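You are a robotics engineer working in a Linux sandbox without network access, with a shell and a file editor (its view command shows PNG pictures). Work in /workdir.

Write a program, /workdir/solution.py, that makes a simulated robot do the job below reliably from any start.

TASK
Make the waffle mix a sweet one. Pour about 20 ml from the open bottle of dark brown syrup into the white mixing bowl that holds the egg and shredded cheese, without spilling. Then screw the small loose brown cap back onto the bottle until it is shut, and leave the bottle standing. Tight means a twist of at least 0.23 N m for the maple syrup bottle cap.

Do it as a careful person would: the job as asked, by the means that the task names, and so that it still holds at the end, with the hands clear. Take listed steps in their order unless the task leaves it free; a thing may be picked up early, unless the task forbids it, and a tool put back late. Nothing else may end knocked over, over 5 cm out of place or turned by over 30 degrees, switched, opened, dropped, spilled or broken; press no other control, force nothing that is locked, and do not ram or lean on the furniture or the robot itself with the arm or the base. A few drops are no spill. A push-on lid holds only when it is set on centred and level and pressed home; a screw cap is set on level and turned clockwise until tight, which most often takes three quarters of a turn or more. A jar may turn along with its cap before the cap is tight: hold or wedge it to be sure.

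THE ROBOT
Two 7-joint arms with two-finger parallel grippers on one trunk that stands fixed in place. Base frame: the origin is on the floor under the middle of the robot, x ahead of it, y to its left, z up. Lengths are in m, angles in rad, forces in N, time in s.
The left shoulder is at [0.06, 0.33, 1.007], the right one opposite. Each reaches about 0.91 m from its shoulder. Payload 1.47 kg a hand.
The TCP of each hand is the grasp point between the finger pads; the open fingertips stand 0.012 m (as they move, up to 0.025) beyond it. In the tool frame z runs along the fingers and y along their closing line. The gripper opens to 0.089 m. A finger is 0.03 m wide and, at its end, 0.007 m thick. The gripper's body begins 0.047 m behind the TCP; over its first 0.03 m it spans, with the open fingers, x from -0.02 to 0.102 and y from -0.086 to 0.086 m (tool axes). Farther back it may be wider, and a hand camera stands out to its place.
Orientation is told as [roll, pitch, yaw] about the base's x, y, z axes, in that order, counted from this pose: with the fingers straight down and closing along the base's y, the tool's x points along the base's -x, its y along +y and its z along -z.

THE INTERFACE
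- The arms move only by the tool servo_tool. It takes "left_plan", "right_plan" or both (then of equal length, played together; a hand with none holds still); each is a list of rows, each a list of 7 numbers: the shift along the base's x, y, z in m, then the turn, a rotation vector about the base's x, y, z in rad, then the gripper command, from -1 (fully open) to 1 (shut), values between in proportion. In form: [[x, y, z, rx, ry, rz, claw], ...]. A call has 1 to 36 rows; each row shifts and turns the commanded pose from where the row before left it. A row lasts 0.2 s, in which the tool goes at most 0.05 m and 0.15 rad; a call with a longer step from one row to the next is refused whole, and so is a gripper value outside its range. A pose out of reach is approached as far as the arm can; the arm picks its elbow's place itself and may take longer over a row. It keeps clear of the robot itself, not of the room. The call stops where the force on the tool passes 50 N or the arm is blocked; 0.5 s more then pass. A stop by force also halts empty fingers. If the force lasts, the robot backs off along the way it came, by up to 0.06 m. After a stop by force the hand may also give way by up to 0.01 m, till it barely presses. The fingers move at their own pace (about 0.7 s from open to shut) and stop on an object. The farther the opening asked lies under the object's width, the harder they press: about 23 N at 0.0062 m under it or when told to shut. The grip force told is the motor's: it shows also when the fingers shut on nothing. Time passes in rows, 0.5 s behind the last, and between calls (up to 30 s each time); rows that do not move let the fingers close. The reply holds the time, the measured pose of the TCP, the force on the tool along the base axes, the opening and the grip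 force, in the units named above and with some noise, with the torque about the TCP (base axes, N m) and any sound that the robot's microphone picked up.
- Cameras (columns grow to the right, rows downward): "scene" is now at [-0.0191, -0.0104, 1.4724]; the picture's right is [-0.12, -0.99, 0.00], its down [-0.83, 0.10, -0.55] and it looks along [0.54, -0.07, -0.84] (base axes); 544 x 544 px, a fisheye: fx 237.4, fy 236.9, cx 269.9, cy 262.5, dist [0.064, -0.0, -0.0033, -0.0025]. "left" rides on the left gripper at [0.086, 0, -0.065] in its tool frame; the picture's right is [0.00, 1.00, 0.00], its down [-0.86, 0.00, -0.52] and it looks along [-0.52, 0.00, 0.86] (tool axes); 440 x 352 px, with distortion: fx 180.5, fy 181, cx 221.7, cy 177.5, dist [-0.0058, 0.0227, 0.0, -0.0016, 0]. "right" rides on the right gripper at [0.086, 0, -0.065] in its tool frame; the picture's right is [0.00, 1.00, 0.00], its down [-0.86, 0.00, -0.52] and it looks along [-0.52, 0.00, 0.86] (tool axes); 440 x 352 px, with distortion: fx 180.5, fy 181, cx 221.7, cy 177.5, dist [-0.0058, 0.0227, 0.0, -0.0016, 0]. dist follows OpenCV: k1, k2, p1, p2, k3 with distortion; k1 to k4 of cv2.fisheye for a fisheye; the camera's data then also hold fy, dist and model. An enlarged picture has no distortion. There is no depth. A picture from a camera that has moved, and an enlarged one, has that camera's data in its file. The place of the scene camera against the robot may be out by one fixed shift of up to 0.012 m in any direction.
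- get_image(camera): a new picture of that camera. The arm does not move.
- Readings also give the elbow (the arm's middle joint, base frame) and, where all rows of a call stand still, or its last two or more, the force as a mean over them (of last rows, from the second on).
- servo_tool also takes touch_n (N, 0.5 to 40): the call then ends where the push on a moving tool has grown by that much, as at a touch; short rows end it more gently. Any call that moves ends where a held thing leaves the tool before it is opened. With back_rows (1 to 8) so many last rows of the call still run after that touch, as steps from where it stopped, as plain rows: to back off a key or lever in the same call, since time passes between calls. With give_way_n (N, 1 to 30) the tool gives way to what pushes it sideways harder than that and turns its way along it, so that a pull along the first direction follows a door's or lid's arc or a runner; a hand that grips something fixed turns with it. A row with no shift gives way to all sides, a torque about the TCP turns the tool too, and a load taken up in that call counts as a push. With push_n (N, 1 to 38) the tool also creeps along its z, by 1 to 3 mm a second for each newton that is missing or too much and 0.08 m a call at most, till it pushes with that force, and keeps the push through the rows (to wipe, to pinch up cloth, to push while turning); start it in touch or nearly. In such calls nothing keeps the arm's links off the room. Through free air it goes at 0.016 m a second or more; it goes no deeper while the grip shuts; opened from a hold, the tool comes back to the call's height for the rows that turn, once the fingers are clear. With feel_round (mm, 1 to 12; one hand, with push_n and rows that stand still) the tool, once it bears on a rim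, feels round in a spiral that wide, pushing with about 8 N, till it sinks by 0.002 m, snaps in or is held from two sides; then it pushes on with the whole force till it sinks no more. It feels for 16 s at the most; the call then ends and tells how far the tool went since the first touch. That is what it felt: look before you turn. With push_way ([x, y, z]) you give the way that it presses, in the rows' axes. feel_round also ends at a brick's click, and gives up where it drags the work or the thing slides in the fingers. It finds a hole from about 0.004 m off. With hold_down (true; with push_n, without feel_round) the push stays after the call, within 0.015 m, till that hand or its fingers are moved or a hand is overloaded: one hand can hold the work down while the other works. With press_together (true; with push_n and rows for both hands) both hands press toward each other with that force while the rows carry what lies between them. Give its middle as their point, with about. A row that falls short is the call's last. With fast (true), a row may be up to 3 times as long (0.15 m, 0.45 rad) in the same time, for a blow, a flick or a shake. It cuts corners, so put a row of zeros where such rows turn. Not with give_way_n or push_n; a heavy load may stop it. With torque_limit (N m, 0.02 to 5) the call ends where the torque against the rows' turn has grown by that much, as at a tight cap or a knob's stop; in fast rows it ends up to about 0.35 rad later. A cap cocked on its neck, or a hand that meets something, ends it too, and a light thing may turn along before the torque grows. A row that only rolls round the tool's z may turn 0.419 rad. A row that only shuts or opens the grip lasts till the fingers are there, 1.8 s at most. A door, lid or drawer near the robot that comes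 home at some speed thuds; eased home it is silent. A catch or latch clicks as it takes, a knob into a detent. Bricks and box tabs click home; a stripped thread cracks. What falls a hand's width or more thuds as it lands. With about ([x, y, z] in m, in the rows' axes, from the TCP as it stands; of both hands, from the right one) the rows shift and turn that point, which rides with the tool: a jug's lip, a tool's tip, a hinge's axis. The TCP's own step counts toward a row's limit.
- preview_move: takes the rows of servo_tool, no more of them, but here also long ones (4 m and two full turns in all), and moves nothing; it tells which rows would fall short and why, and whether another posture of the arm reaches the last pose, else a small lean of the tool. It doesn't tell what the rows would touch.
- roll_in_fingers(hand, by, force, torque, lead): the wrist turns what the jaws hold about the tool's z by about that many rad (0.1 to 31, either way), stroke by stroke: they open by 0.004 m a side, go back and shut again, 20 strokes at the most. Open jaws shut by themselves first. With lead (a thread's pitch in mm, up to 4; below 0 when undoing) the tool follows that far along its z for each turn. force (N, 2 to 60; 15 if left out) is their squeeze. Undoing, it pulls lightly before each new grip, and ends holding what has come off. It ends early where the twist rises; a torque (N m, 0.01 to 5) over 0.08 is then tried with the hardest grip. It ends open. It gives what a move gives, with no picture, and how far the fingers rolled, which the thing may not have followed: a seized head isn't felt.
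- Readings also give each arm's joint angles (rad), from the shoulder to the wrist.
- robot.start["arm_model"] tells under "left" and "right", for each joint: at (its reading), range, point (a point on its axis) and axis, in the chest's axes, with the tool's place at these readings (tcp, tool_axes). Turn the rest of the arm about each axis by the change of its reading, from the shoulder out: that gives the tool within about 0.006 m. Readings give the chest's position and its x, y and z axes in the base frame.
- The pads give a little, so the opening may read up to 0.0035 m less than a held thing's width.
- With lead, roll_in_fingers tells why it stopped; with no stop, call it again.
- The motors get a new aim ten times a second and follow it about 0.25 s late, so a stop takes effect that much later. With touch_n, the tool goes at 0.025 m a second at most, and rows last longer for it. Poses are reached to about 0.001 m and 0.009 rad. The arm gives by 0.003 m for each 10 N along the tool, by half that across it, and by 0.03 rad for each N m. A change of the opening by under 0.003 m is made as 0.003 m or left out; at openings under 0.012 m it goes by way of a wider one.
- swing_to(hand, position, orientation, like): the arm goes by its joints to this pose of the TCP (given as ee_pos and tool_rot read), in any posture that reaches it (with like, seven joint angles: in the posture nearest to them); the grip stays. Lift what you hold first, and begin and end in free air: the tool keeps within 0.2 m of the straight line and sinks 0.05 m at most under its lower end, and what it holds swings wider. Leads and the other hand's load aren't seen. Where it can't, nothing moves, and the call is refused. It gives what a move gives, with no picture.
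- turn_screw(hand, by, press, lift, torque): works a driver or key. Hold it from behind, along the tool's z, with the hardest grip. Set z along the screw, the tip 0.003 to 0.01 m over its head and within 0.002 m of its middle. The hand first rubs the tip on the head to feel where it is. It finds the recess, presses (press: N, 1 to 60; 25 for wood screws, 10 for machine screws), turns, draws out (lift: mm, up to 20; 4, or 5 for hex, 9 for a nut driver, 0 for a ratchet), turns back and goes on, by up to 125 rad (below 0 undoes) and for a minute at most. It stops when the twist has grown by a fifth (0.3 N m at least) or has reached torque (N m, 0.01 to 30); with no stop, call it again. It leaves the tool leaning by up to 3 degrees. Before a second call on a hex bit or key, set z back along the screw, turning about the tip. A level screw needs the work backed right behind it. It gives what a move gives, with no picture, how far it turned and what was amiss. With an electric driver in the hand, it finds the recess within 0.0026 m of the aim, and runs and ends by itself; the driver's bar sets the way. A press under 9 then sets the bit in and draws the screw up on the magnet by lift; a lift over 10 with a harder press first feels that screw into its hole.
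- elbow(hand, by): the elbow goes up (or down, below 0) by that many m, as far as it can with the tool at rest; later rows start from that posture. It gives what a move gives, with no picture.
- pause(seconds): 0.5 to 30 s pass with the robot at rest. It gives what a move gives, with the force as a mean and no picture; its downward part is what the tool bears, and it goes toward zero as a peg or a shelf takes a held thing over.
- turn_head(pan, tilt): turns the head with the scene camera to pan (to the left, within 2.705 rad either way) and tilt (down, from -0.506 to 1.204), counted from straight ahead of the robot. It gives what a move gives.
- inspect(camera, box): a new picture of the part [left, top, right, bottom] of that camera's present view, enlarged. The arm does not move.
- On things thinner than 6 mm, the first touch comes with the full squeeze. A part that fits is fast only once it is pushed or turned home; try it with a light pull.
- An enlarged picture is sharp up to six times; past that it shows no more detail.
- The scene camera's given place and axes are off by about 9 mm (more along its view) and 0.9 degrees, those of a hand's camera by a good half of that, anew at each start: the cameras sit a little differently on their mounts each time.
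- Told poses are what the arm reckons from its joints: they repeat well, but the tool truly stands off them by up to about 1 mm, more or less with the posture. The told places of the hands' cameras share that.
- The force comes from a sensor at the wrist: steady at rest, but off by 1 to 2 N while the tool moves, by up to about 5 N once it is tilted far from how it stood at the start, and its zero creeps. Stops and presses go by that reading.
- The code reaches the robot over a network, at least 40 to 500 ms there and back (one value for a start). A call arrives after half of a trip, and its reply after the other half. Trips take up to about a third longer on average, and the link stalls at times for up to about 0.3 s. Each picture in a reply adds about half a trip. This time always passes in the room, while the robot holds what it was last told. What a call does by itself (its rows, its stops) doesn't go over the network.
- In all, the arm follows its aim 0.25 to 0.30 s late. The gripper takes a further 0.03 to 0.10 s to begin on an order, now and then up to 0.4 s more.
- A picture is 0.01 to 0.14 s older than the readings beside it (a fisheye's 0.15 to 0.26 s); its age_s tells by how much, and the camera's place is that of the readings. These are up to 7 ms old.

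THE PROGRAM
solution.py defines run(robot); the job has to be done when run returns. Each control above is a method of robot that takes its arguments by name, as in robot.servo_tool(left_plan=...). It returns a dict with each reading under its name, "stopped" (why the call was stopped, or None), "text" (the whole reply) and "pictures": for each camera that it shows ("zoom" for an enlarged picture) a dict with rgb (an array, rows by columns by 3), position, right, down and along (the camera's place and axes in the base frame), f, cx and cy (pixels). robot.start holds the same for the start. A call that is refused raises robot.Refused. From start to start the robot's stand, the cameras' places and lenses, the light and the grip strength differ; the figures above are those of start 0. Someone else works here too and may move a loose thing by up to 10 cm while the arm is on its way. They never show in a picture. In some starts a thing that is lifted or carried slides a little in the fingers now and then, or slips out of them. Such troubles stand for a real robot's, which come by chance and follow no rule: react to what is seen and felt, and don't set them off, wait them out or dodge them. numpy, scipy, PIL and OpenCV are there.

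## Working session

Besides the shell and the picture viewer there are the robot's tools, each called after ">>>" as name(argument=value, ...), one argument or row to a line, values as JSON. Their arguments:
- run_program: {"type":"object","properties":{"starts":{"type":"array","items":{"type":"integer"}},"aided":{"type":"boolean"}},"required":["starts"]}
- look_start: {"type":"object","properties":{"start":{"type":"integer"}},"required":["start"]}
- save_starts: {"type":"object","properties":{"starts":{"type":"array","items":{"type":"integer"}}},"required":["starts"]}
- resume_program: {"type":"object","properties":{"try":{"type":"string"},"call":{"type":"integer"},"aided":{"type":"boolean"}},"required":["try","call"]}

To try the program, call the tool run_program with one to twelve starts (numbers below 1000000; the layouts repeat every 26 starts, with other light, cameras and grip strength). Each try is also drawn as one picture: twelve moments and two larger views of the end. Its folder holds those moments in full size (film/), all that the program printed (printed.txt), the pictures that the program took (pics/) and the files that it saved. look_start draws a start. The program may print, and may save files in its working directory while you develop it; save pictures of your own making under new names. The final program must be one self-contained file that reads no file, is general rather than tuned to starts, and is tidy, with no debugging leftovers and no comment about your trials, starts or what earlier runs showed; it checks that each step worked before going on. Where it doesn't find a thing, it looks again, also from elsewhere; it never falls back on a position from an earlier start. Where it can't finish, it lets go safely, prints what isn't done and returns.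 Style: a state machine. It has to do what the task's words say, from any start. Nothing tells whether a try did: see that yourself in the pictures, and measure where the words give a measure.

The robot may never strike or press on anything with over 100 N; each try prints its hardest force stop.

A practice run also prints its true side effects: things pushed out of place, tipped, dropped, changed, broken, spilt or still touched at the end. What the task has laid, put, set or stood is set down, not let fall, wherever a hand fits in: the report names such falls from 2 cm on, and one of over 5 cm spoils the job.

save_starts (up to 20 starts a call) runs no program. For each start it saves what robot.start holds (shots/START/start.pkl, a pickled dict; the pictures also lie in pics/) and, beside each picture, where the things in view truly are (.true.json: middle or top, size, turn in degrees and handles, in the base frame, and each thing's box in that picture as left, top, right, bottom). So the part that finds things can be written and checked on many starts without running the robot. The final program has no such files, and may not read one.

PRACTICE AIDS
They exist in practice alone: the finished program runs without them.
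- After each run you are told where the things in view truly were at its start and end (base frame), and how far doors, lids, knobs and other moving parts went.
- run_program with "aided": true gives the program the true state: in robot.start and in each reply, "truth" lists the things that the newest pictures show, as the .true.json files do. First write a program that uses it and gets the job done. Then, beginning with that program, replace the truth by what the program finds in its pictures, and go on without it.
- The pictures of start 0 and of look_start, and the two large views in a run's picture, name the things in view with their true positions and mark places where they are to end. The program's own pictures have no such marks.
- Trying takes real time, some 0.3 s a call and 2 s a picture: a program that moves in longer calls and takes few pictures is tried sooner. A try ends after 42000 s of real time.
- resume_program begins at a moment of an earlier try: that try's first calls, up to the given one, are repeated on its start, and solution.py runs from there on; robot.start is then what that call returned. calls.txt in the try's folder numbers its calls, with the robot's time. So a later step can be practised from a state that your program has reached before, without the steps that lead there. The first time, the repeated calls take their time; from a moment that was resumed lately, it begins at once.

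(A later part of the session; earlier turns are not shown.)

View /tmp/m0.png

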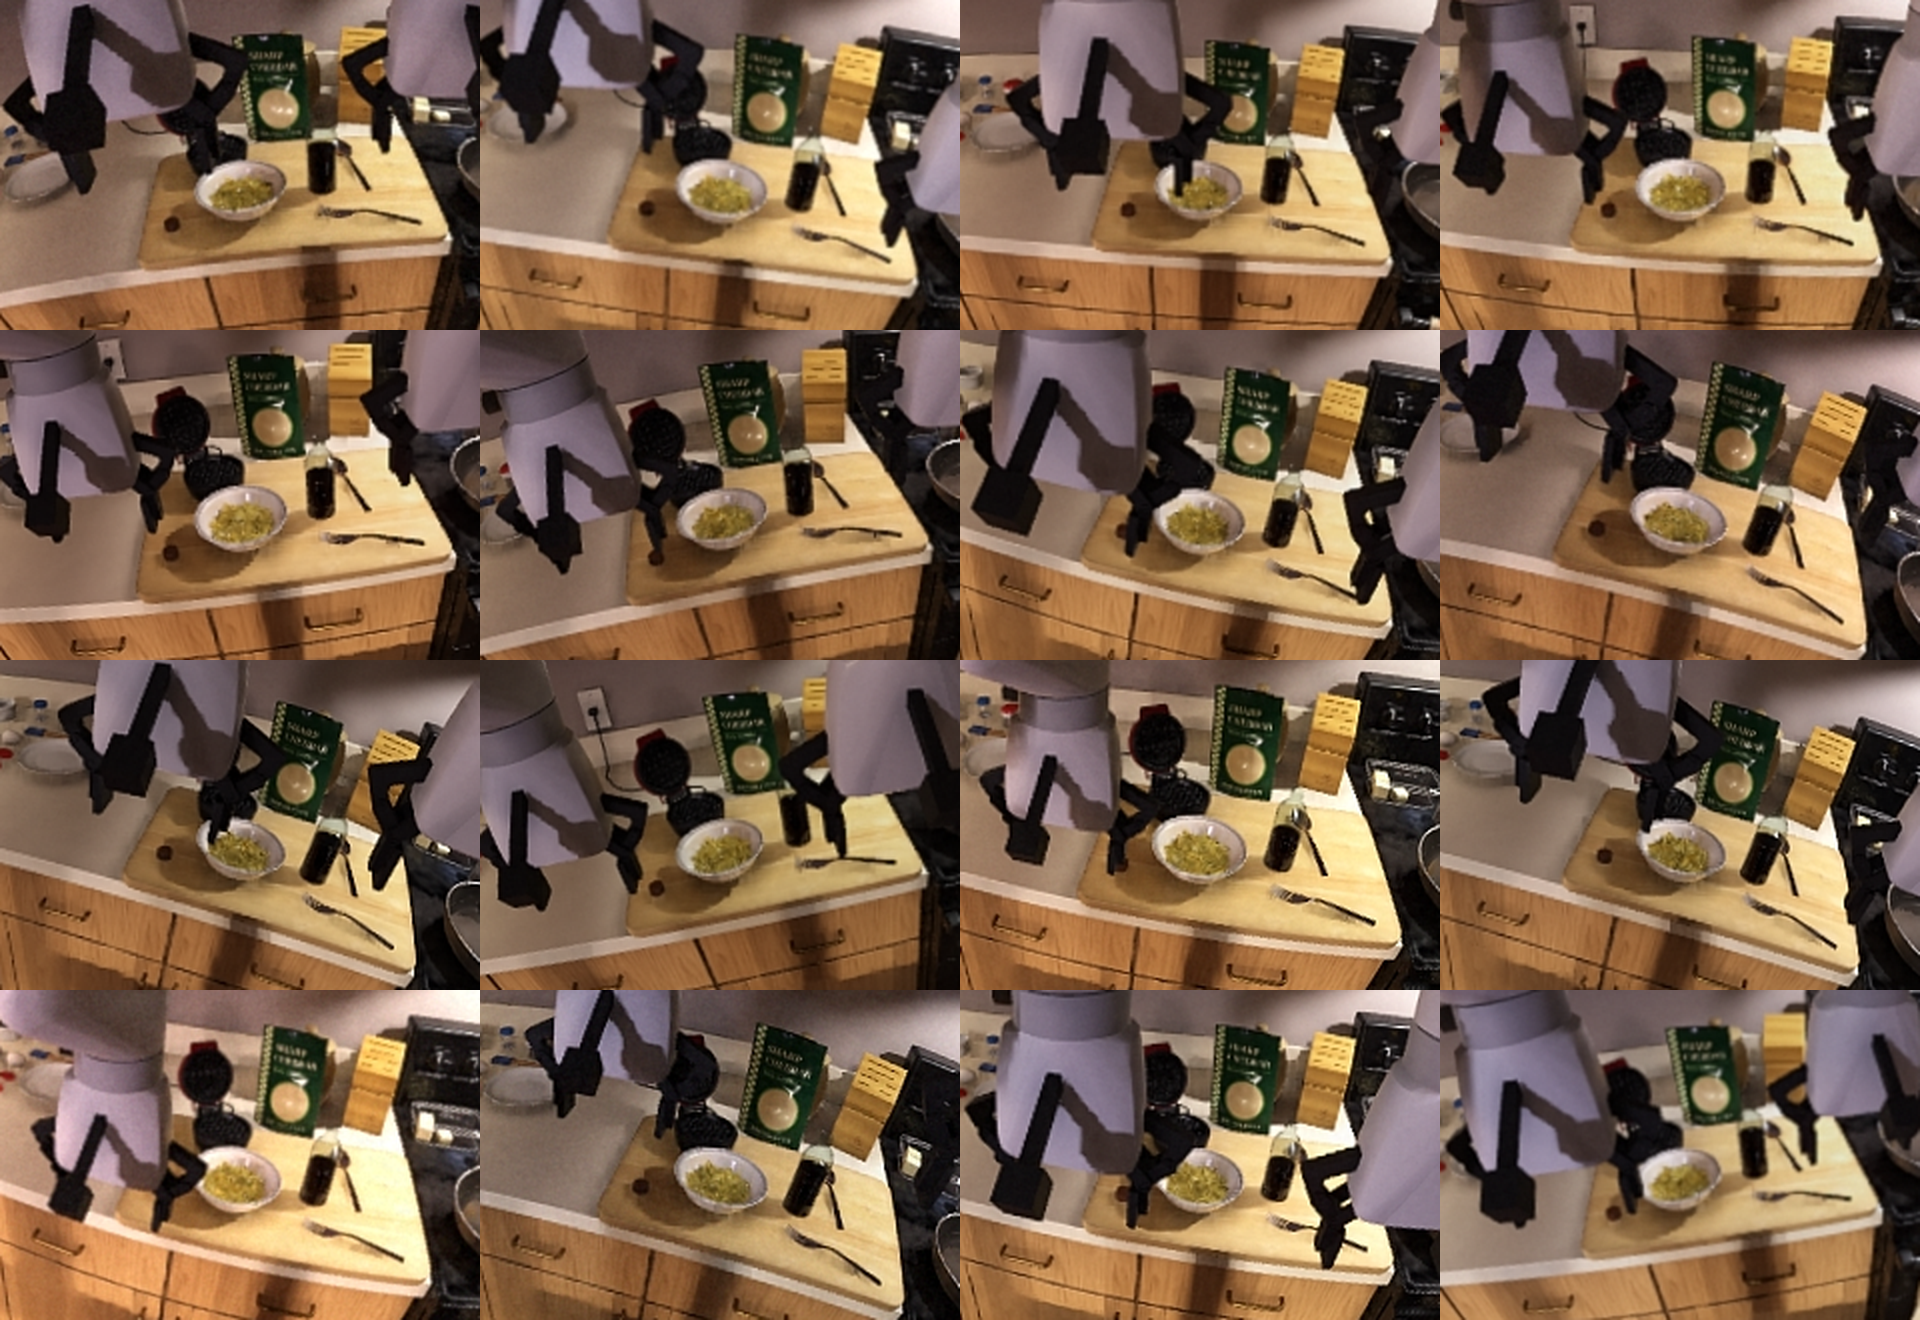

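View /tmp/m1.png

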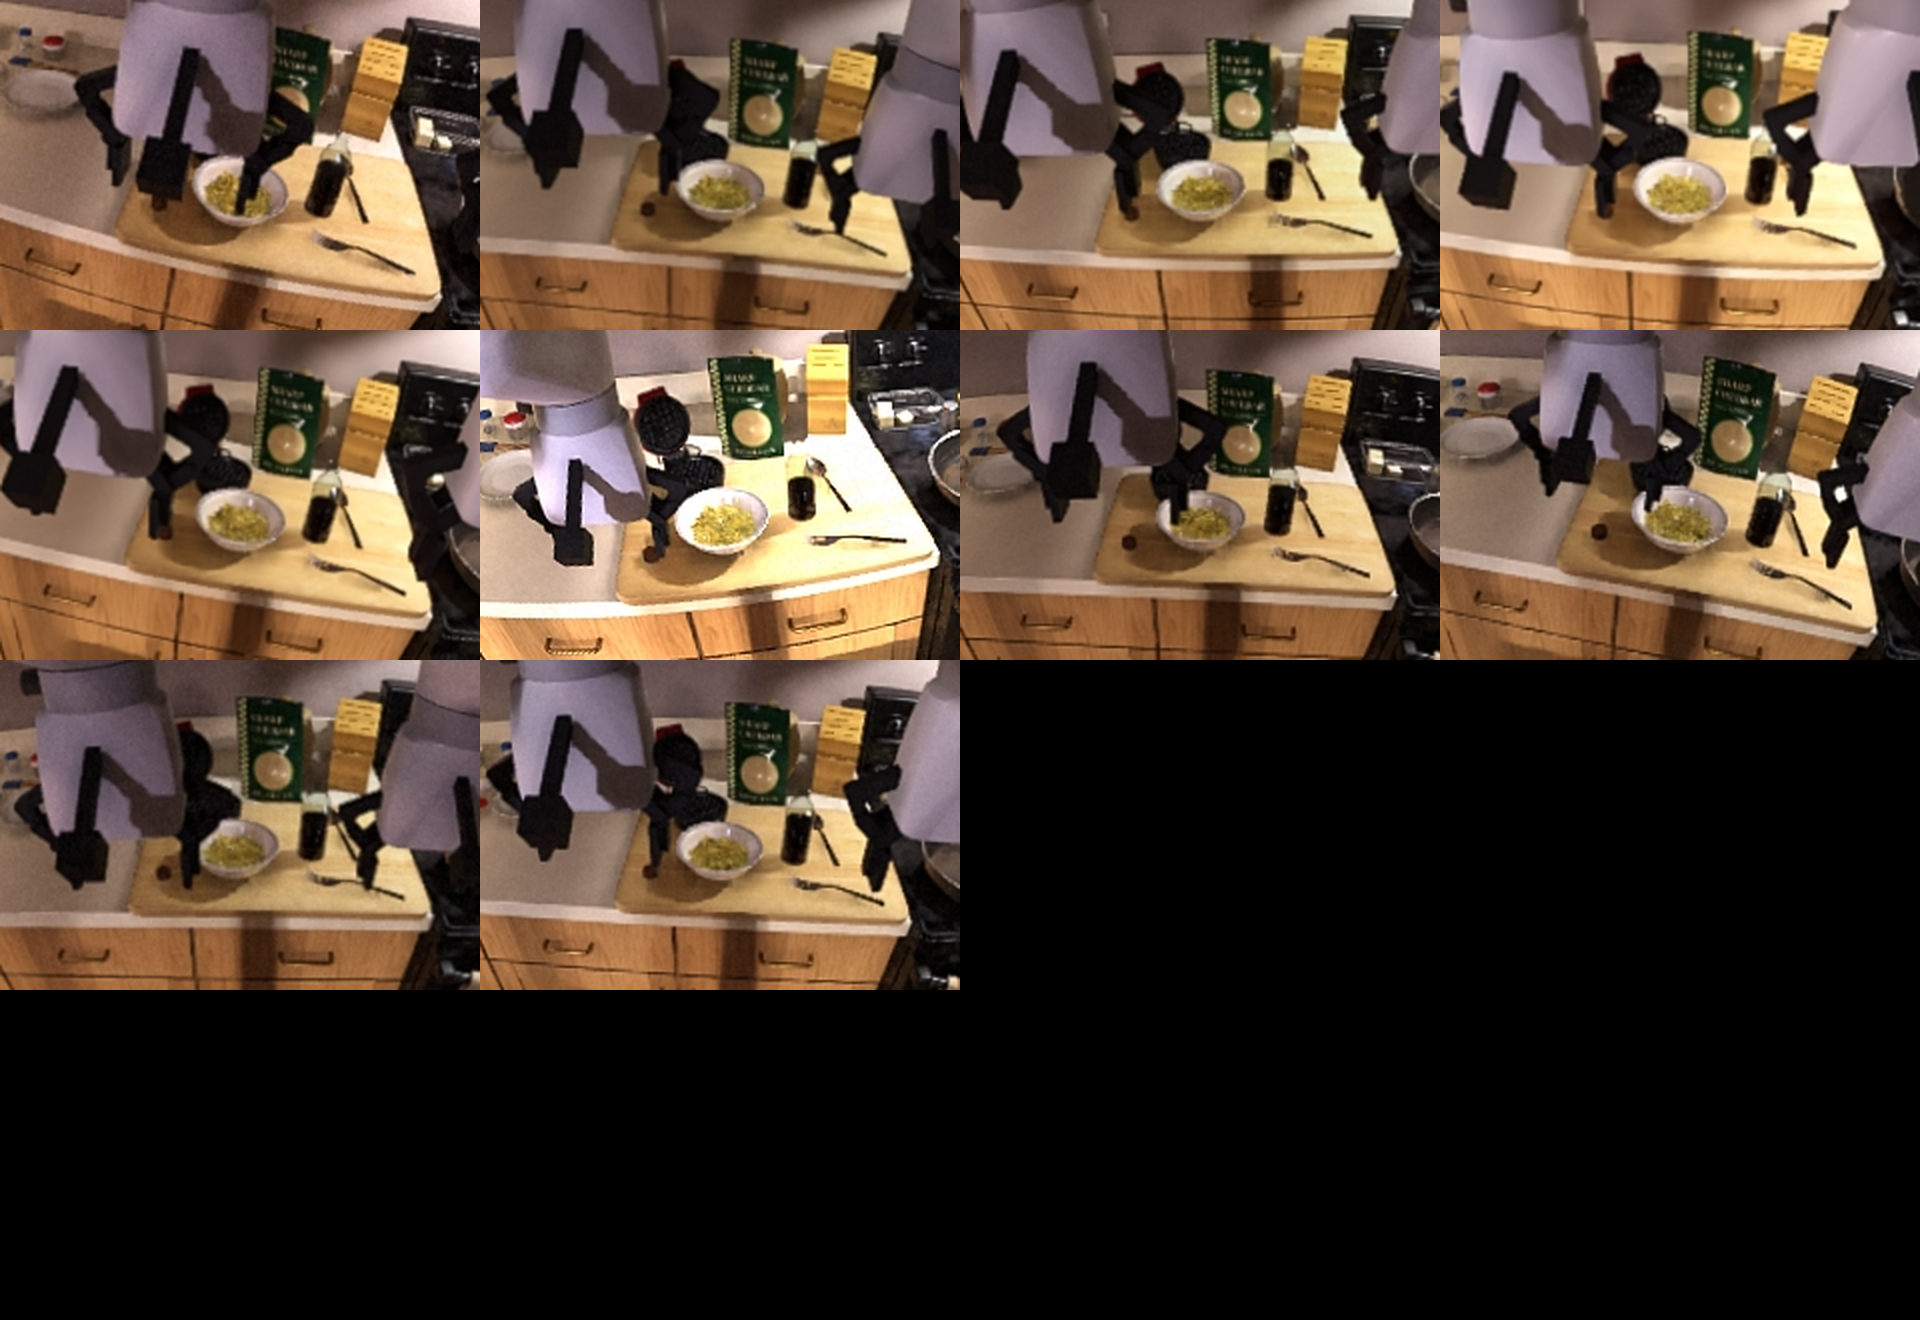

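```bash
mkdir -p /workdir/dev; cd /workdir/dev; cat > kin.py <<'E'
import numpy as np, pickle
from scipy.spatial.transform import Rotation as Rot
from scipy.optimize import least_squares
M=pickle.load(open('/workdir/shots/0/start.pkl','rb'))['arm_model']
CH=np.array([0,0,1.007])
R0=np.diag([-1.,1,-1])
def fk(side,q,pts=False):
    m=M[side]; R=np.eye(3); t=np.zeros(3); P=[]
    for i in range(7):
        a=np.array(m['axis'][i]); a=a/np.linalg.norm(a); p=np.array(m['point'][i])
        P.append(R@p+t+CH)
        Ri=Rot.from_rotvec(a*(q[i]-m['at'][i])).as_matrix()
        t=R@(p-Ri@p)+t; R=R@Ri
    T=R@np.array(m['tcp'])+t+CH
    A=R@np.array(m['tool_axes']).T
    return (T,A,np.array(P)) if pts else (T,A)
def ik(side,p,R,q0=None,w=0.002):
    m=M[side]; q0=np.array(m['at'] if q0 is None else q0); lo,hi=np.array(m['range']).T
    def f(q):
        T,A=fk(side,q)
        return np.r_[T-p,0.3*Rot.from_matrix(A@R.T).as_rotvec(),w*(q-q0)*0.3]
    r=least_squares(f,np.clip(q0,lo+1e-3,hi-1e-3),bounds=(lo,hi))
    return r.x,np.linalg.norm(r.fun[:6])
def side_R(yaw,pitch=0,roll=0):
    z=np.array([np.cos(yaw)*np.cos(pitch),np.sin(yaw)*np.cos(pitch),-np.sin(pitch)])
    y=np.array([np.sin(yaw),-np.cos(yaw),0]); x=np.cross(y,z)
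    return np.c_[x,y,z]@Rot.from_rotvec([0,0,roll]).as_matrix()
def down_R(yaw):
    return Rot.from_rotvec([0,0,yaw]).as_matrix()@R0
if __name__=='__main__':
    np.set_printoptions(precision=3,suppress=True,linewidth=160)
    for p in [(0.75,-0.08,1.01),(0.7,-0.13,1.01),(0.85,-0.1,1.01),(0.62,0.12,1.01),(0.58,0.2,1.01)]:
      for yaw in (0,0.3,0.6):
        for pit in (0,0.3):
          q,e=ik('right',np.array(p),side_R(yaw,pit),[0.3,0.3,0,1.0,0,-0.6,0])
          T,A,P=fk('right',q,True)
          print(p,yaw,pit,q,round(e,4),'elb',P[3],'wr',P[4])
    for z in (0.942,1.0,1.11,1.15,1.2):
        for r in np.arange(0.75,0.4,-0.005):
            q,e=ik('left',np.array([0.06+r,0.33,z]),down_R(np.pi),[0,0.5,0,2,0,1.5,0])
            if e<0.0015: print('down reach',z,r,q); break
E
python3 kin.py
```

```text
(0.75, -0.08, 1.01) 0 0 [ 0.56   0.839  0.003  1.645  0.671 -1.028 -0.391] 0.0 elb [ 0.274 -0.195  1.164] wr [ 0.503 -0.051  0.94 ]
(0.75, -0.08, 1.01) 0 0.3 [ 0.652  0.68  -0.068  1.634  1.054 -0.649 -0.705] 0.0 elb [ 0.241 -0.196  1.202] wr [ 0.497 -0.031  1.028]
(0.75, -0.08, 1.01) 0.3 0 [ 0.373  0.761  0.008  1.82   0.094 -1.013 -0.056] 0.0 elb [ 0.283 -0.242  1.183] wr [ 0.513 -0.149  0.934]
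(0.75, -0.08, 1.01) 0.3 0.3 [ 0.411  0.561 -0.031  1.898  0.138 -0.59  -0.074] 0.0 elb [ 0.244 -0.251  1.227] wr [ 0.502 -0.151  1.011]
(0.75, -0.08, 1.01) 0.6 0 [ 0.157  0.801  0.041  1.734 -0.495 -1.01   0.248] 0.0 elb [ 0.304 -0.289  1.173] wr [ 0.557 -0.235  0.936]
(0.75, -0.08, 1.01) 0.6 0.3 [-0.016  0.628  0.226  1.786 -0.72  -0.573  0.365] 0.0 elb [ 0.274 -0.322  1.214] wr [ 0.553 -0.247  1.015]
(0.7, -0.13, 1.01) 0 0 [ 0.499  0.669  0.011  1.991  0.559 -1.158 -0.254] 0.0 elb [ 0.256 -0.223  1.204] wr [ 0.453 -0.111  0.936]
(0.7, -0.13, 1.01) 0 0.3 [ 0.587  0.475 -0.045  2.017  0.812 -0.741 -0.461] 0.0 elb [ 0.212 -0.232  1.244] wr [ 0.444 -0.096  1.018]
(0.7, -0.13, 1.01) 0.3 0 [ 0.304  0.62   0.001  2.1    0.006 -1.15  -0.003] 0.0 elb [ 0.263 -0.266  1.215] wr [ 0.464 -0.203  0.934]
(0.7, -0.13, 1.01) 0.3 0.3 [ 0.306  0.398 -0.     2.173  0.009 -0.7   -0.005] 0.0 elb [ 0.215 -0.281  1.257] wr [ 0.453 -0.206  1.01 ]
(0.7, -0.13, 1.01) 0.6 0 [ 0.108  0.667 -0.008  1.996 -0.549 -1.157  0.247] 0.0 elb [ 0.281 -0.306  1.205] wr [ 0.507 -0.285  0.936]
(0.7, -0.13, 1.01) 0.6 0.3 [ 0.019  0.472  0.05   2.023 -0.797 -0.738  0.449] 0.0 elb [ 0.24  -0.324  1.244] wr [ 0.507 -0.302  1.018]
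(0.85, -0.1, 1.01) 0 0 [ 0.503  1.111 -0.094  1.12   0.708 -0.752 -0.465] 0.0 elb [ 0.313 -0.196  1.09 ] wr [ 0.603 -0.066  0.942]
(0.85, -0.1, 1.01) 0 0.3 [ 0.856  1.011 -0.781  1.379  0.492 -0.219  0.238] 0.0 elb [ 0.264 -0.152  1.131] wr [ 0.592 -0.118  1.012]
(0.85, -0.1, 1.01) 0.3 0 [ 0.27   1.014  0.005  1.328 -0.039 -0.772  0.024] 0.0 elb [ 0.326 -0.256  1.117] wr [ 0.615 -0.175  0.934]
(0.85, -0.1, 1.01) 0.3 0.3 [ 0.251  0.824  0.034  1.434 -0.045 -0.387  0.011] 0.0 elb [ 0.302 -0.266  1.168] wr [ 0.603 -0.177  1.01 ]
(0.85, -0.1, 1.01) 0.6 0 [ 0.06   1.141  0.065  1.05  -0.793 -0.758  0.567] 0.0 elb [ 0.347 -0.309  1.081] wr [ 0.669 -0.273  0.946]
(0.85, -0.1, 1.01) 0.6 0.3 [ 0.155  1.2   -0.394  0.536 -1.528 -0.65   1.756] 0.0008 elb [ 0.35  -0.305  1.068] wr [ 0.7   -0.292  1.096]
(0.62, 0.12, 1.01) 0 0 [ 0.863  1.059  0.277  1.186  1.033 -1.262 -0.898] 0.0 elb [ 0.231 -0.108  1.106] wr [0.373 0.179 0.963]
(0.62, 0.12, 1.01) 0 0.3 [ 0.78   0.996  0.491  1.063  1.298 -1.162 -1.264] 0.0 elb [ 0.235 -0.122  1.127] wr [0.377 0.192 1.061]
(0.62, 0.12, 1.01) 0.3 0 [ 0.816  0.819  0.129  1.685  0.687 -1.105 -0.467] 0.0 elb [ 0.226 -0.143  1.169] wr [0.374 0.08  0.942]
(0.62, 0.12, 1.01) 0.3 0.3 [ 0.843  0.66   0.144  1.66   1.069 -0.766 -0.799] 0.0 elb [ 0.201 -0.16   1.207] wr [0.364 0.098 1.032]
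(0.62, 0.12, 1.01) 0.6 0 [ 0.641  0.731  0.119  1.884  0.148 -1.056 -0.153] 0.0 elb [ 0.244 -0.185  1.19 ] wr [ 0.41  -0.01   0.935]
(0.62, 0.12, 1.01) 0.6 0.3 [ 0.702  0.525  0.059  1.955  0.265 -0.627 -0.2  ] 0.0 elb [ 0.205 -0.204  1.234] wr [ 0.399 -0.013  1.012]
(0.58, 0.2, 1.01) 0 0 [ 1.171  1.389 -0.13   0.47   1.558 -1.109 -1.251] 0.0101 elb [ 0.182 -0.058  1.009] wr [0.329 0.26  0.986]
(0.58, 0.2, 1.01) 0 0.3 [ 1.075  1.256  0.27   0.469  1.566 -1.135 -1.539] 0.0188 elb [ 0.188 -0.065  1.05 ] wr [0.334 0.254 1.077]
(0.58, 0.2, 1.01) 0.3 0 [ 0.95   0.971  0.2    1.37   0.867 -1.11  -0.708] 0.0 elb [ 0.209 -0.104  1.13 ] wr [0.33  0.174 0.952]
(0.58, 0.2, 1.01) 0.3 0.3 [ 0.873  0.877  0.384  1.267  1.239 -0.929 -1.151] 0.0 elb [ 0.21  -0.121  1.157] wr [0.325 0.194 1.053]
(0.58, 0.2, 1.01) 0.6 0 [ 0.83   0.812  0.131  1.716  0.377 -1.018 -0.305] 0.0 elb [ 0.223 -0.142  1.171] wr [0.363 0.079 0.937]
(0.58, 0.2, 1.01) 0.6 0.3 [ 0.975  0.622 -0.026  1.771  0.626 -0.591 -0.417] 0.0 elb [ 0.181 -0.154  1.215] wr [0.351 0.081 1.017]
down reach 0.942 0.7 [ 0.     1.106 -0.001  0.407  0.001  1.627 -0.   ]
down reach 1.0 0.6799999999999999 [ 0.     1.011 -0.001  0.407  0.001  1.721 -0.   ]
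down reach 1.11 0.6199999999999999 [-0.     0.734 -0.     0.562  0.     1.845 -0.   ]
down reach 1.15 0.5949999999999999 [ 0.     0.736 -0.     0.424  0.     1.981 -0.   ]
down reach 1.2 0.5549999999999998 [ 0.     0.648 -0.001  0.405  0.001  2.087 -0.   ]
```

```bash
cd /workdir; cat > dev/h.py <<'E'
import numpy as np, json, pickle
from scipy.spatial.transform import Rotation as Rot
R0=np.diag([-1.,1,-1])
def side_R(yaw,pitch=0,roll=0):
    z=np.array([np.cos(yaw)*np.cos(pitch),np.sin(yaw)*np.cos(pitch),-np.sin(pitch)])
    y=np.array([np.sin(yaw),-np.cos(yaw),0]); x=np.cross(y,z)
    return np.c_[x,y,z]@Rot.from_rotvec([0,0,roll]).as_matrix()
def down_R(yaw):
    return Rot.from_rotvec([0,0,yaw]).as_matrix()@R0
class H:
    def __init__(s,robot):
        s.r=robot; s.last=robot.start; s.g={'left':-1,'right':-1}; s.truth={}; s.note(robot.start); s.n=0
    def note(s,d):
        if 'left_ee_pos' in d: s.last=d
        t=d.get('truth')
        if t:
            if isinstance(t,dict): t=t.get('things',t)
            for x in t:
                try: s.truth[x['name']]=x
                except Exception: pass
        return d
    def pose(s,side):
        return np.array(s.last[side+'_ee_pos']),Rot.from_euler('xyz',s.last[side+'_tool_rot']).as_matrix()@R0
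    def move(s,side,p=None,R=None,g=None,v=0.03,w=0.12,**kw):
        p0,Ra=s.pose(side)
        dp=np.zeros(3) if p is None else np.array(p)-p0
        dr=np.zeros(3) if R is None else Rot.from_matrix(R@Ra.T).as_rotvec()
        if g is not None: s.g[side]=g
        n=int(max(1,np.ceil(np.linalg.norm(dp)/v),np.ceil(np.linalg.norm(dr)/w)))
        rows=[list(map(float,np.r_[dp/n,dr/n,s.g[side]]))]*n
        while rows:
            d=s.note(s.r.servo_tool(**{side+'_plan':rows[:36]},**kw)); rows=rows[36:]
            if d['stopped']: print('stopped',d['stopped']); break
        return d
    def swing(s,side,p,R,like=None):
        kw={} if like is None else {'like':like}
        return s.note(s.r.swing_to(hand=side,position=list(map(float,p)),orientation=list(map(float,Rot.from_matrix(R@R0.T).as_euler('xyz'))),**kw))
    def pic(s,cam): return s.note(s.r.get_image(camera=cam))['pictures'][cam]
    def zoom(s,cam,box): return s.note(s.r.inspect(camera=cam,box=[int(b) for b in box]))['pictures']['zoom']
def project(c,P):
    d=np.atleast_2d(P)-c['position']; x,y,z=d@c['right'],d@c['down'],d@c['along']
    k=c.get('dist'); fy=c.get('fy',c['f'])
    if c.get('model')=='fisheye':
        r=np.hypot(x,y); t=np.arctan2(r,z); td=t*(1+k[0]*t**2+k[1]*t**4+k[2]*t**6+k[3]*t**8); a,b=td*x/r,td*y/r
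    else:
        a,b=x/z,y/z
        if k is not None:
            r2=a*a+b*b; m=1+k[0]*r2+k[1]*r2**2+k[4]*r2**3
            a,b=a*m+2*k[2]*a*b+k[3]*(r2+2*a*a),b*m+k[2]*(r2+2*b*b)+2*k[3]*a*b
    return np.c_[c['f']*a+c['cx'],fy*b+c['cy']]
E
cat > solution.py <<'E'
import sys; sys.path.insert(0,'/workdir/dev')
from h import *
def run(robot):
    h=H(robot); print(robot.start.get('truth'))
    print([m for m in dir(robot) if not m.startswith('_')])
    d=h.swing('right',[0.45,-0.28,1.15],side_R(0.3,0.35),[0.3,0.3,0,2.0,0,-0.6,0]); print(d['text'])
    d=h.swing('left',[0.5,0.3,1.15],down_R(np.pi),[0,0.3,0,1.3,0,1.5,0]); print(d['text'])
    d=h.note(robot.turn_head(pan=0.0,tilt=0.62)); print(d['text'], d.keys(), d['pictures'].keys())
    c=h.pic('scene'); print(h.last['text']); print(h.truth)
    B=np.array(h.truth['maple syrup bottle']['centre']); W=np.array(h.truth['white mixing bowl']['centre'])
    u=project(c,W)[0]
    z=h.zoom('scene',[u[0]-90,u[1]-90,u[0]+90,u[1]+90]); print({k:(v if k!='rgb' else v.shape) for k,v in z.items()})
    u=project(c,B)[0]
    z=h.zoom('scene',[u[0]-40,u[1]-40,u[0]+40,u[1]+40]); print({k:(v if k!='rgb' else v.shape) for k,v in z.items()})
    R=side_R(0.3,0.35)
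    G=np.array([B[0],B[1],1.01])
    d=h.move('right',G-0.12*R[:,2],R); print(d['text'],d['pictures'].keys())
    c=h.pic('right')
    u=project(c,B)[0]
    z=h.zoom('right',[u[0]-90,u[1]-90,u[0]+90,u[1]+90]); print({k:(v if k!='rgb' else v.shape) for k,v in z.items()})
    u=project(c,B+[0,0,0.06])[0]
    z=h.zoom('right',[u[0]-35,u[1]-35,u[0]+35,u[1]+35]); print({k:(v if k!='rgb' else v.shape) for k,v in z.items()})
    C=W+[-0.035,0.131,-0.019]
    d=h.move('left',C+[0,0,0.08],down_R(np.pi)); print(d['text'])
    c=h.pic('left')
    u=project(c,C)[0]
    z=h.zoom('left',[u[0]-35,u[1]-35,u[0]+35,u[1]+35])
    print(h.truth)
    for i in range(6):
        d=robot.pause(seconds=2 if i<3 else 10); print(d['time_s'],d['right_force'],d['right_ft_torque'])
    print(d['text'])
E
```

```text
(no output)
```

>>> run_program(
  starts=[0],
  aided=true,
)

```text
start 0: the program ran to its end; ended at 53 s after 19 calls; force stops 0; side effects: none; picture: runs/004_start0/film.png
truly, at the start (base frame, m): maple syrup bottle middle [0.75, -0.08, 1.016], turned -90.0 degrees; white mixing bowl middle [0.715, 0.069, 0.961], turned -90.0 degrees; steel fork middle [0.652, -0.153, 0.942], turned 74.0 degrees
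truly, at the end (base frame, m): maple syrup bottle middle [0.75, -0.08, 1.016], turned -90.0 degrees; white mixing bowl middle [0.715, 0.069, 0.961], turned -90.0 degrees; maple syrup bottle cap middle [0.68, 0.2, 0.942], turned -90.0 degrees; steel fork middle [0.652, -0.153, 0.942], turned 74.0 degrees; wooden chopping board middle [0.771, -0.016, 0.924], turned -90.0 degrees; mini waffle maker middle [0.87, 0.124, 0.964], turned -56.0 degrees; steel spoon middle [0.823, -0.149, 0.942], turned 12.0 degrees; waffle maker lid middle [0.96, 0.185, 1.044], turned to 114.0 degrees (shut 0.0, open 114.0); fourth counter drawer middle [0.808, -0.074, 0.758], slid to 0.0 (shut 0.0, open 0.38); third counter drawer middle [0.808, 0.376, 0.758], slid to 0.0 (shut 0.0, open 0.38); shredded cheese bag middle [1.012, -0.006, 1.027]; steel frying pan middle [0.761, -0.587, 0.965], turned -78.0 degrees
truly, parts that move: fourth counter drawer slides from 0 (shut) to 380 (open) mm: 0 at the start, 0 to 0 on the way, 0 at the end; waffle maker lid turns from 0 (shut) to 114 (open) degrees: 114 at the start, 114 to 114 on the way, 114 at the end; waffle maker switch slides from 0 (shut) to 12 (open) mm: 0 at the start, 0 to 0 on the way, 0 at the end; third counter drawer slides from 0 (shut) to 380 (open) mm: 0 at the start, 0 to 0 on the way, 0 at the end
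: [0.914, 0.934]}, 'steel spoon': {'name': 'steel spoon', 'centre': [0.823, -0.149, 0.942], 'size': [0.186, 0.04, 0.017], 'yaw': 12.0, 'tilt': 0, 'foot_top_z': [0.934, 0.951]}, 'fourth counter drawer': {'name': 'fourth counter drawer', 'centre': [0.808, -0.074, 0.758], 'handles': [[0.593, -0.074, 0.79]], 'moves': 'slides', 'axis': [-1.0, 0.0, 0.0], 'now': 0.0, 'shut_open': [0.0, 0.38]}, 'mini waffle maker': {'name': 'mini waffle maker', 'centre': [0.87, 0.124, 0.964], 'size': [0.124, 0.14, 0.06], 'yaw': -56.0, 'tilt': 0, 'foot_top_z': [0.934, 0.993]}, 'shredded cheese bag': {'name': 'shredded cheese bag', 'centre': [1.012, -0.006, 1.027], 'corners': [[1.031, 0.073, 1.157], [1.031, 0.073, 1.157], [0.984, -0.082, 0.915], [1.01, -0.072, 0.93]], 'top_z': 1.157}, 'waffle maker lid': {'name': 'waffle maker lid', 'centre': [0.96, 0.185, 1.044], 'handles': [[0.977, 0.197, 1.112]], 'moves': 'turns', 'axis': [-0.56, 0.83, 0.0], 'pivot': [0.921, 0.159, 0.986], 'now': 114.0, 'shut_open': [0.0, 114.0]}, 'waffle maker switch': {'name': 'waffle maker switch', 'centre': [0.822, 0.069, 0.952], 'handles': [[0.821, 0.068, 0.952]], 'moves': 'slides', 'axis': [0.83, -0.55, 0.0], 'now': 0.0, 'shut_open': [0.0, 0.012]}, 'third counter drawer': {'name': 'third counter drawer', 'centre': [0.808, 0.376, 0.758], 'handles': [[0.593, 0.376, 0.79]], 'moves': 'slides', 'axis': [-1.0, 0.0, 0.0], 'now': 0.0, 'shut_open': [0.0, 0.38]}}
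16.6 [0.9, -0.3, -0.2] [0.02, 0.03, 0.08]
19.1 [0.9, -0.3, 0.0] [0.01, 0.05, 0.08]
21.7 [1.1, -0.2, -0.2] [0.01, 0.03, 0.07]
32.2 [1.0, -0.1, -0.1] [0.0, 0.05, 0.06]
42.8 [1.1, -0.3, -0.2] [0.02, 0.03, 0.08]
53.3 [1.1, -0.2, -0.1] [0.01, 0.06, 0.07]
time_s: 53.3
left_ee_pos: [0.6801, 0.201, 1.0223]
left_tool_rot: [-0.005, -0.003, -3.136]
left_force: [-0.3, -0.2, -0.2]
left_mean force: [-0.27, -0.16, -0.14]
left_ft_torque: [0.03, -0.04, 0.0]
left_opening: 0.0887
left_finger_force: 0.0
left_joint angles: [0.157, 0.611, 0.086, 1.033, -0.054, 1.503, 0.237]
left_elbow: [0.2681, 0.293, 1.2169]
right_ee_pos: [0.6423, -0.1132, 1.0505]
right_tool_rot: [-0.002, 1.217, -2.843]
right_force: [1.1, -0.2, -0.1]
right_mean force: [1.02, -0.25, -0.17]
right_ft_torque: [0.01, 0.06, 0.07]
right_opening: 0.0887
right_finger_force: 0.0
right_joint angles: [1.321, 0.257, -1.049, 2.34, -0.164, -0.562, 0.346]
right_elbow: [0.129, -0.244, 1.2841]
chest position: [-0.0001, -0.0001, 1.0068]
chest axes: [[1.0, 0.0, 0.0], [0.0, 1.0, 0.0], [0.0, 0.0, 1.0]]
head pan, tilt: [-0.002, 0.62]
```

```bash
cd /workdir/runs/004_start0; ls . pics film; cat calls.txt; grep -v "joint angles\|chest\|elbow\|^left_\|^right_" printed.txt | cut -c1-700 | head -40; cat pics/*zoom.json; grep -o "'wooden chopping board': {[^}]*}" printed.txt | tail -1;  grep -o "'maple syrup bottle[a-z ]*': {[^}]*}" printed.txt | tail -2
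```

```text
.:
calls.txt
film
film.png
pics
printed.txt
solution.py

film:
00_0s.png
01_6s.png
02_6s.png
03_8s.png
04_14s.png
05_19s.png
06_19s.png
07_32s.png
08_43s.png
09_53s.png
10_53s.png
11_53s.png

pics:
000_left.json
000_left.png
000_right.json
000_right.png
000_scene.json
000_scene.png
005_scene.json
005_scene.png
006_zoom.json
006_zoom.png
007_zoom.json
007_zoom.png
009_right.json
009_right.png
010_zoom.json
010_zoom.png
011_zoom.json
011_zoom.png
014_left.json
014_left.png
015_zoom.json
015_zoom.png
1 2.9 s swing_to
2 6.4 s swing_to
3 7.7 s turn_head
4 7.7 s get_image
5 7.8 s inspect
6 7.9 s inspect
7 10.5 s servo_tool
8 10.5 s get_image
9 10.6 s inspect
10 10.7 s inspect
11 13.9 s servo_tool
12 13.9 s get_image
13 14.0 s inspect
14 16.6 s pause
15 19.1 s pause
16 21.7 s pause
17 32.2 s pause
18 42.8 s pause
19 53.3 s pause
[{'name': 'maple syrup bottle', 'centre': [0.75, -0.08, 1.016], 'size': [0.056, 0.056, 0.165], 'yaw': -90.0, 'tilt': 0, 'foot_top_z': [0.934, 1.099]}, {'name': 'white mixing bowl', 'centre': [0.715, 0.069, 0.961], 'size': [0.165, 0.162, 0.053], 'yaw': -90.0, 'tilt': 0, 'foot_top_z': [0.934, 0.987]}, {'name': 'steel fork', 'centre': [0.652, -0.153, 0.942], 'size': [0.188, 0.025, 0.016], 'yaw': 74.0, 'tilt': 0, 'foot_top_z': [0.933, 0.95]}]
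['Refused', 'start']
time_s: 2.9
head pan, tilt: [-0.126, 0.995]
time_s: 6.4
head pan, tilt: [-0.126, 0.995]
time_s: 7.7
time_s: 7.7
head pan, tilt: [-0.002, 0.62]
{'maple syrup bottle': {'name': 'maple syrup bottle', 'centre': [0.75, -0.08, 1.016], 'size': [0.056, 0.056, 0.165], 'yaw': -90.0, 'tilt': 0, 'foot_top_z': [0.934, 1.099]}, 'white mixing bowl': {'name': 'white mixing bowl', 'centre': [0.715, 0.069, 0.961], 'size': [0.165, 0.162, 0.053], 'yaw': -90.0, 'tilt': 0, 'foot_top_z': [0.934, 0.987]}, 'steel fork': {'name': 'steel fork', 'centre': [0.652, -0.153, 0.942], 'size': [0.188, 0.025, 0.016], 'yaw': 74.0, 'tilt': 0, 'foot_top_z': [0.933, 0.95]}, 'steel frying pan': {'name': 'steel frying pan', 'centre': [0.761, -0.587, 0.965], 'size': [0.482, 0.288, 0.091], 'yaw': -78.0, 'tilt': 0, 'foot_top_z': [0.92, 1.011], 'handles': [[0.795, -0.748, 0.99
{'position': array([ 6.0000e-03, -1.0000e-04,  1.5087e+00]), 'right': array([-9.e-04, -1.e+00,  0.e+00]), 'down': array([-5.805e-01,  5.000e-04, -8.143e-01]), 'along': array([ 8.143e-01, -8.000e-04, -5.805e-01]), 'f': 645.8, 'cx': 333.1, 'cy': 243.8, 'age_s': 0.228, 'rgb': (544, 544, 3)}
{'position': array([ 6.0000e-03, -1.0000e-04,  1.5087e+00]), 'right': array([-9.e-04, -1.e+00,  0.e+00]), 'down': array([-5.805e-01,  5.000e-04, -8.143e-01]), 'along': array([ 8.143e-01, -8.000e-04, -5.805e-01]), 'f': 1568.0, 'cx': 134.0, 'cy': 330.4, 'age_s': 0.242, 'rgb': (544, 544, 3)}
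time_s: 10.5
right joints allow a turn about the tool's z of: [3.142, -5.76]
head pan, tilt: [-0.002, 0.62] dict_keys([])
{'position': array([ 0.6118, -0.1208,  1.1543]), 'right': array([ 2.962e-01, -9.552e-01,  1.000e-04]), 'down': array([-0.7459, -0.2313, -0.6245]), 'along': array([ 0.5965,  0.1849, -0.781 ]), 'f': 353.0, 'cx': 218.9, 'cy': 222.8, 'age_s': 0.094, 'rgb': (351, 440, 3)}
{'position': array([ 0.6119, -0.1213,  1.1543]), 'right': array([ 2.957e-01, -9.553e-01, -1.000e-04]), 'down': array([-0.746 , -0.2308, -0.6246]), 'along': array([ 0.5967,  0.1847, -0.781 ]), 'f': 907.3, 'cx': 213.0, 'cy': 558.5, 'age_s': 0.074, 'rgb': (351, 440, 3)}
time_s: 13.9
left joints allow a turn about the tool's z of: [3.491, -2.967]
head pan, tilt: [-0.002, 0.62]
{'maple syrup bottle': {'name': 'maple syrup bottle', 'centre': [0.75, -0.08, 1.016], 'size': [0.056, 0.056, 0.165], 'yaw': -90.0, 'tilt': 0, 'foot_top_z': [0.934, 1.099]}, 'white mixing bowl': {'name': 'white mixing bowl', 'centre': [0.715, 0.069, 0.961], 'size': [0.165, 0.162, 0.053], 'yaw': -90.0, 'tilt': 0, 'foot_top_z': [0.934, 0.987]}, 'steel fork': {'name': 'steel fork', 'centre': [0.652, -0.153, 0.942], 'size': [0.188, 0.025, 0.016], 'yaw': 74.0, 'tilt': 0, 'foot_top_z': [0.933, 0.95]}, 'steel frying pan': {'name': 'steel frying pan', 'centre': [0.761, -0.587, 0.965], 'size': [0.482, 0.288, 0.091], 'yaw': -78.0, 'tilt': 0, 'foot_top_z': [0.92, 1.011], 'handles': [[0.795, -0.748, 0.99
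16.6 [0.9, -0.3, -0.2] [0.02, 0.03, 0.08]
19.1 [0.9, -0.3, 0.0] [0.01, 0.05, 0.08]
21.7 [1.1, -0.2, -0.2] [0.01, 0.03, 0.07]
32.2 [1.0, -0.1, -0.1] [0.0, 0.05, 0.06]
42.8 [1.1, -0.3, -0.2] [0.02, 0.03, 0.08]
53.3 [1.1, -0.2, -0.1] [0.01, 0.06, 0.07]
time_s: 53.3
head pan, tilt: [-0.002, 0.62]
{"position": [0.006, -0.0001, 1.5087], "right": [-0.0009, -1.0, 0.0], "down": [-0.5805, 0.0005, -0.8143], "along": [0.8143, -0.0008, -0.5805], "f": 645.8, "cx": 333.1, "cy": 243.8, "age_s": 0.228}{"position": [0.006, -0.0001, 1.5087], "right": [-0.0009, -1.0, 0.0], "down": [-0.5805, 0.0005, -0.8143], "along": [0.8143, -0.0008, -0.5805], "f": 1568.0, "cx": 134.0, "cy": 330.4, "age_s": 0.242}{"position": [0.6118, -0.1208, 1.1543], "right": [0.2962, -0.9552, 0.0001], "down": [-0.7459, -0.2313, -0.6245], "along": [0.5965, 0.1849, -0.781], "f": 353.0, "cx": 218.9, "cy": 222.8, "age_s": 0.094}{"position": [0.6119, -0.1213, 1.1543], "right": [0.2957, -0.9553, -0.0001], "down": [-0.746, -0.2308, -0.6246], "along": [0.5967, 0.1847, -0.781], "f": 907.3, "cx": 213.0, "cy": 558.5, "age_s": 0.074}{"position": [0.7662, 0.2016, 1.0874], "right": [0.0053, -1.0, -0.0066], "down": [-0.8546, -0.0079, 0.5192], "along": [-0.5193, 0.0029, -0.8546], "f": 906.3, "cx": 213.3, "cy": 187.9, "age_s": 0.086}'wooden chopping board': {'name': 'wooden chopping board', 'centre': [0.771, -0.016, 0.924], 'size': [0.552, 0.365, 0.02], 'yaw': -90.0, 'tilt': 0, 'foot_top_z': [0.914, 0.934]}
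'maple syrup bottle': {'name': 'maple syrup bottle', 'centre': [0.75, -0.08, 1.016], 'size': [0.056, 0.056, 0.165], 'yaw': -90.0, 'tilt': 0, 'foot_top_z': [0.934, 1.099]}
'maple syrup bottle cap': {'name': 'maple syrup bottle cap', 'centre': [0.68, 0.2, 0.942], 'size': [0.029, 0.028, 0.016], 'yaw': -90.0, 'tilt': 0, 'foot_top_z': [0.934, 0.95]}
```

View /workdir/runs/004_start0/film.png

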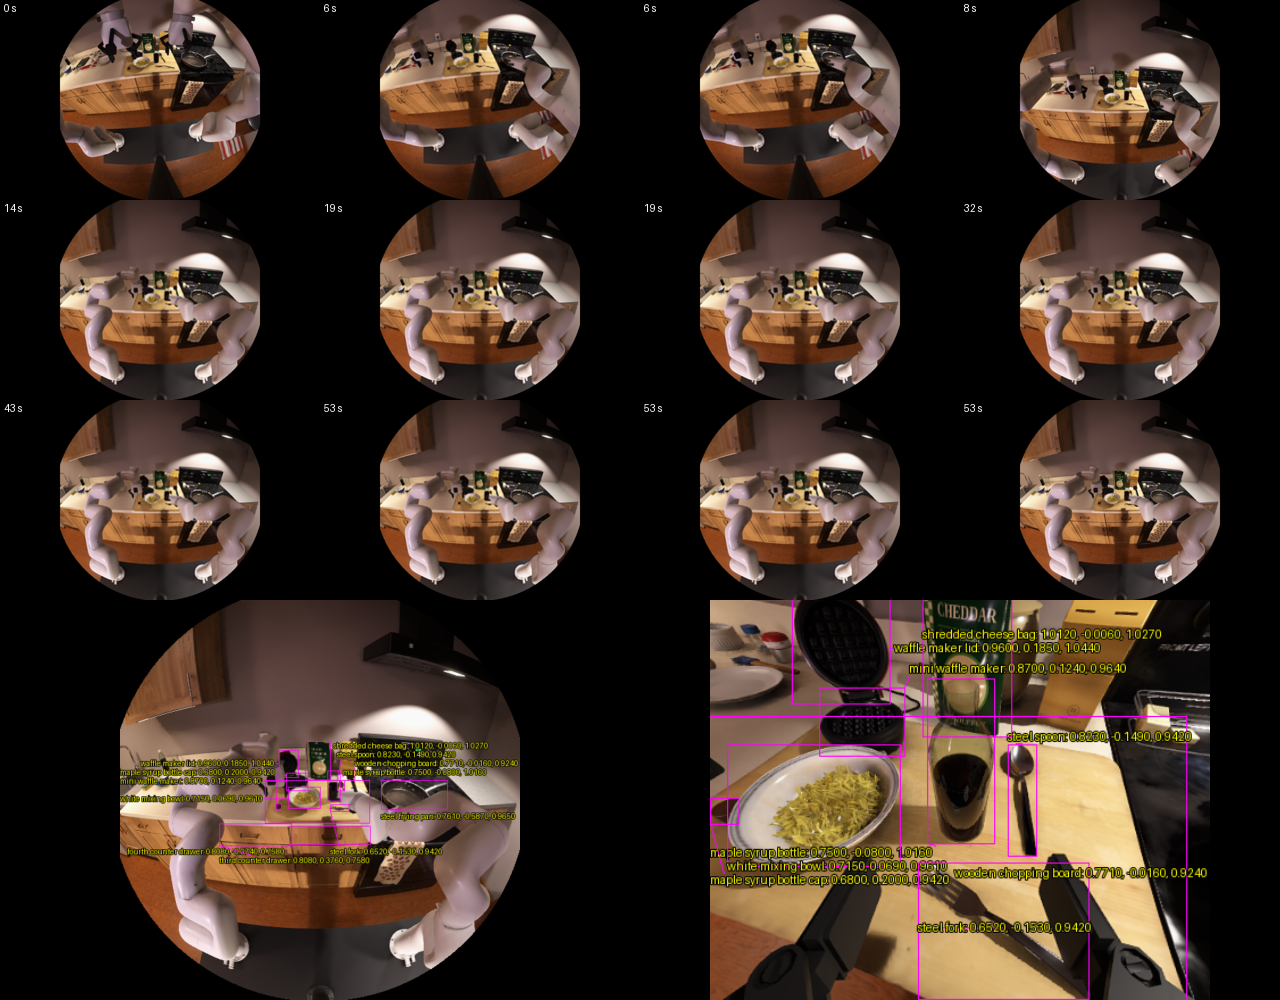

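```bash
cd /workdir; cat > dev/mont.py <<'E'
import sys
from PIL import Image
def mont(files,out='/tmp/m.png',cols=3,size=None):
    ims=[Image.open(f).convert('RGB') if isinstance(f,str) else (f if isinstance(f,Image.Image) else Image.fromarray(f)) for f in files]
    if size: ims=[i.resize((size,int(size*i.height/i.width)),Image.LANCZOS) for i in ims]
    w=max(i.width for i in ims); h=max(i.height for i in ims)
    W=Image.new('RGB',(w*min(cols,len(ims)),h*((len(ims)+cols-1)//cols)))
    for k,i in enumerate(ims): W.paste(i,((k%cols)*w,(k//cols)*h))
    W.save(out)
if __name__=='__main__':
    mont(sys.argv[3:],cols=int(sys.argv[1]),size=int(sys.argv[2]) or None)
E
cd runs/004_start0/pics; python3 /workdir/dev/mont.py 3 0 006_zoom.png 007_zoom.png 010_zoom.png 011_zoom.png 014_left.png 015_zoom.png
```

```text
(no output)
```

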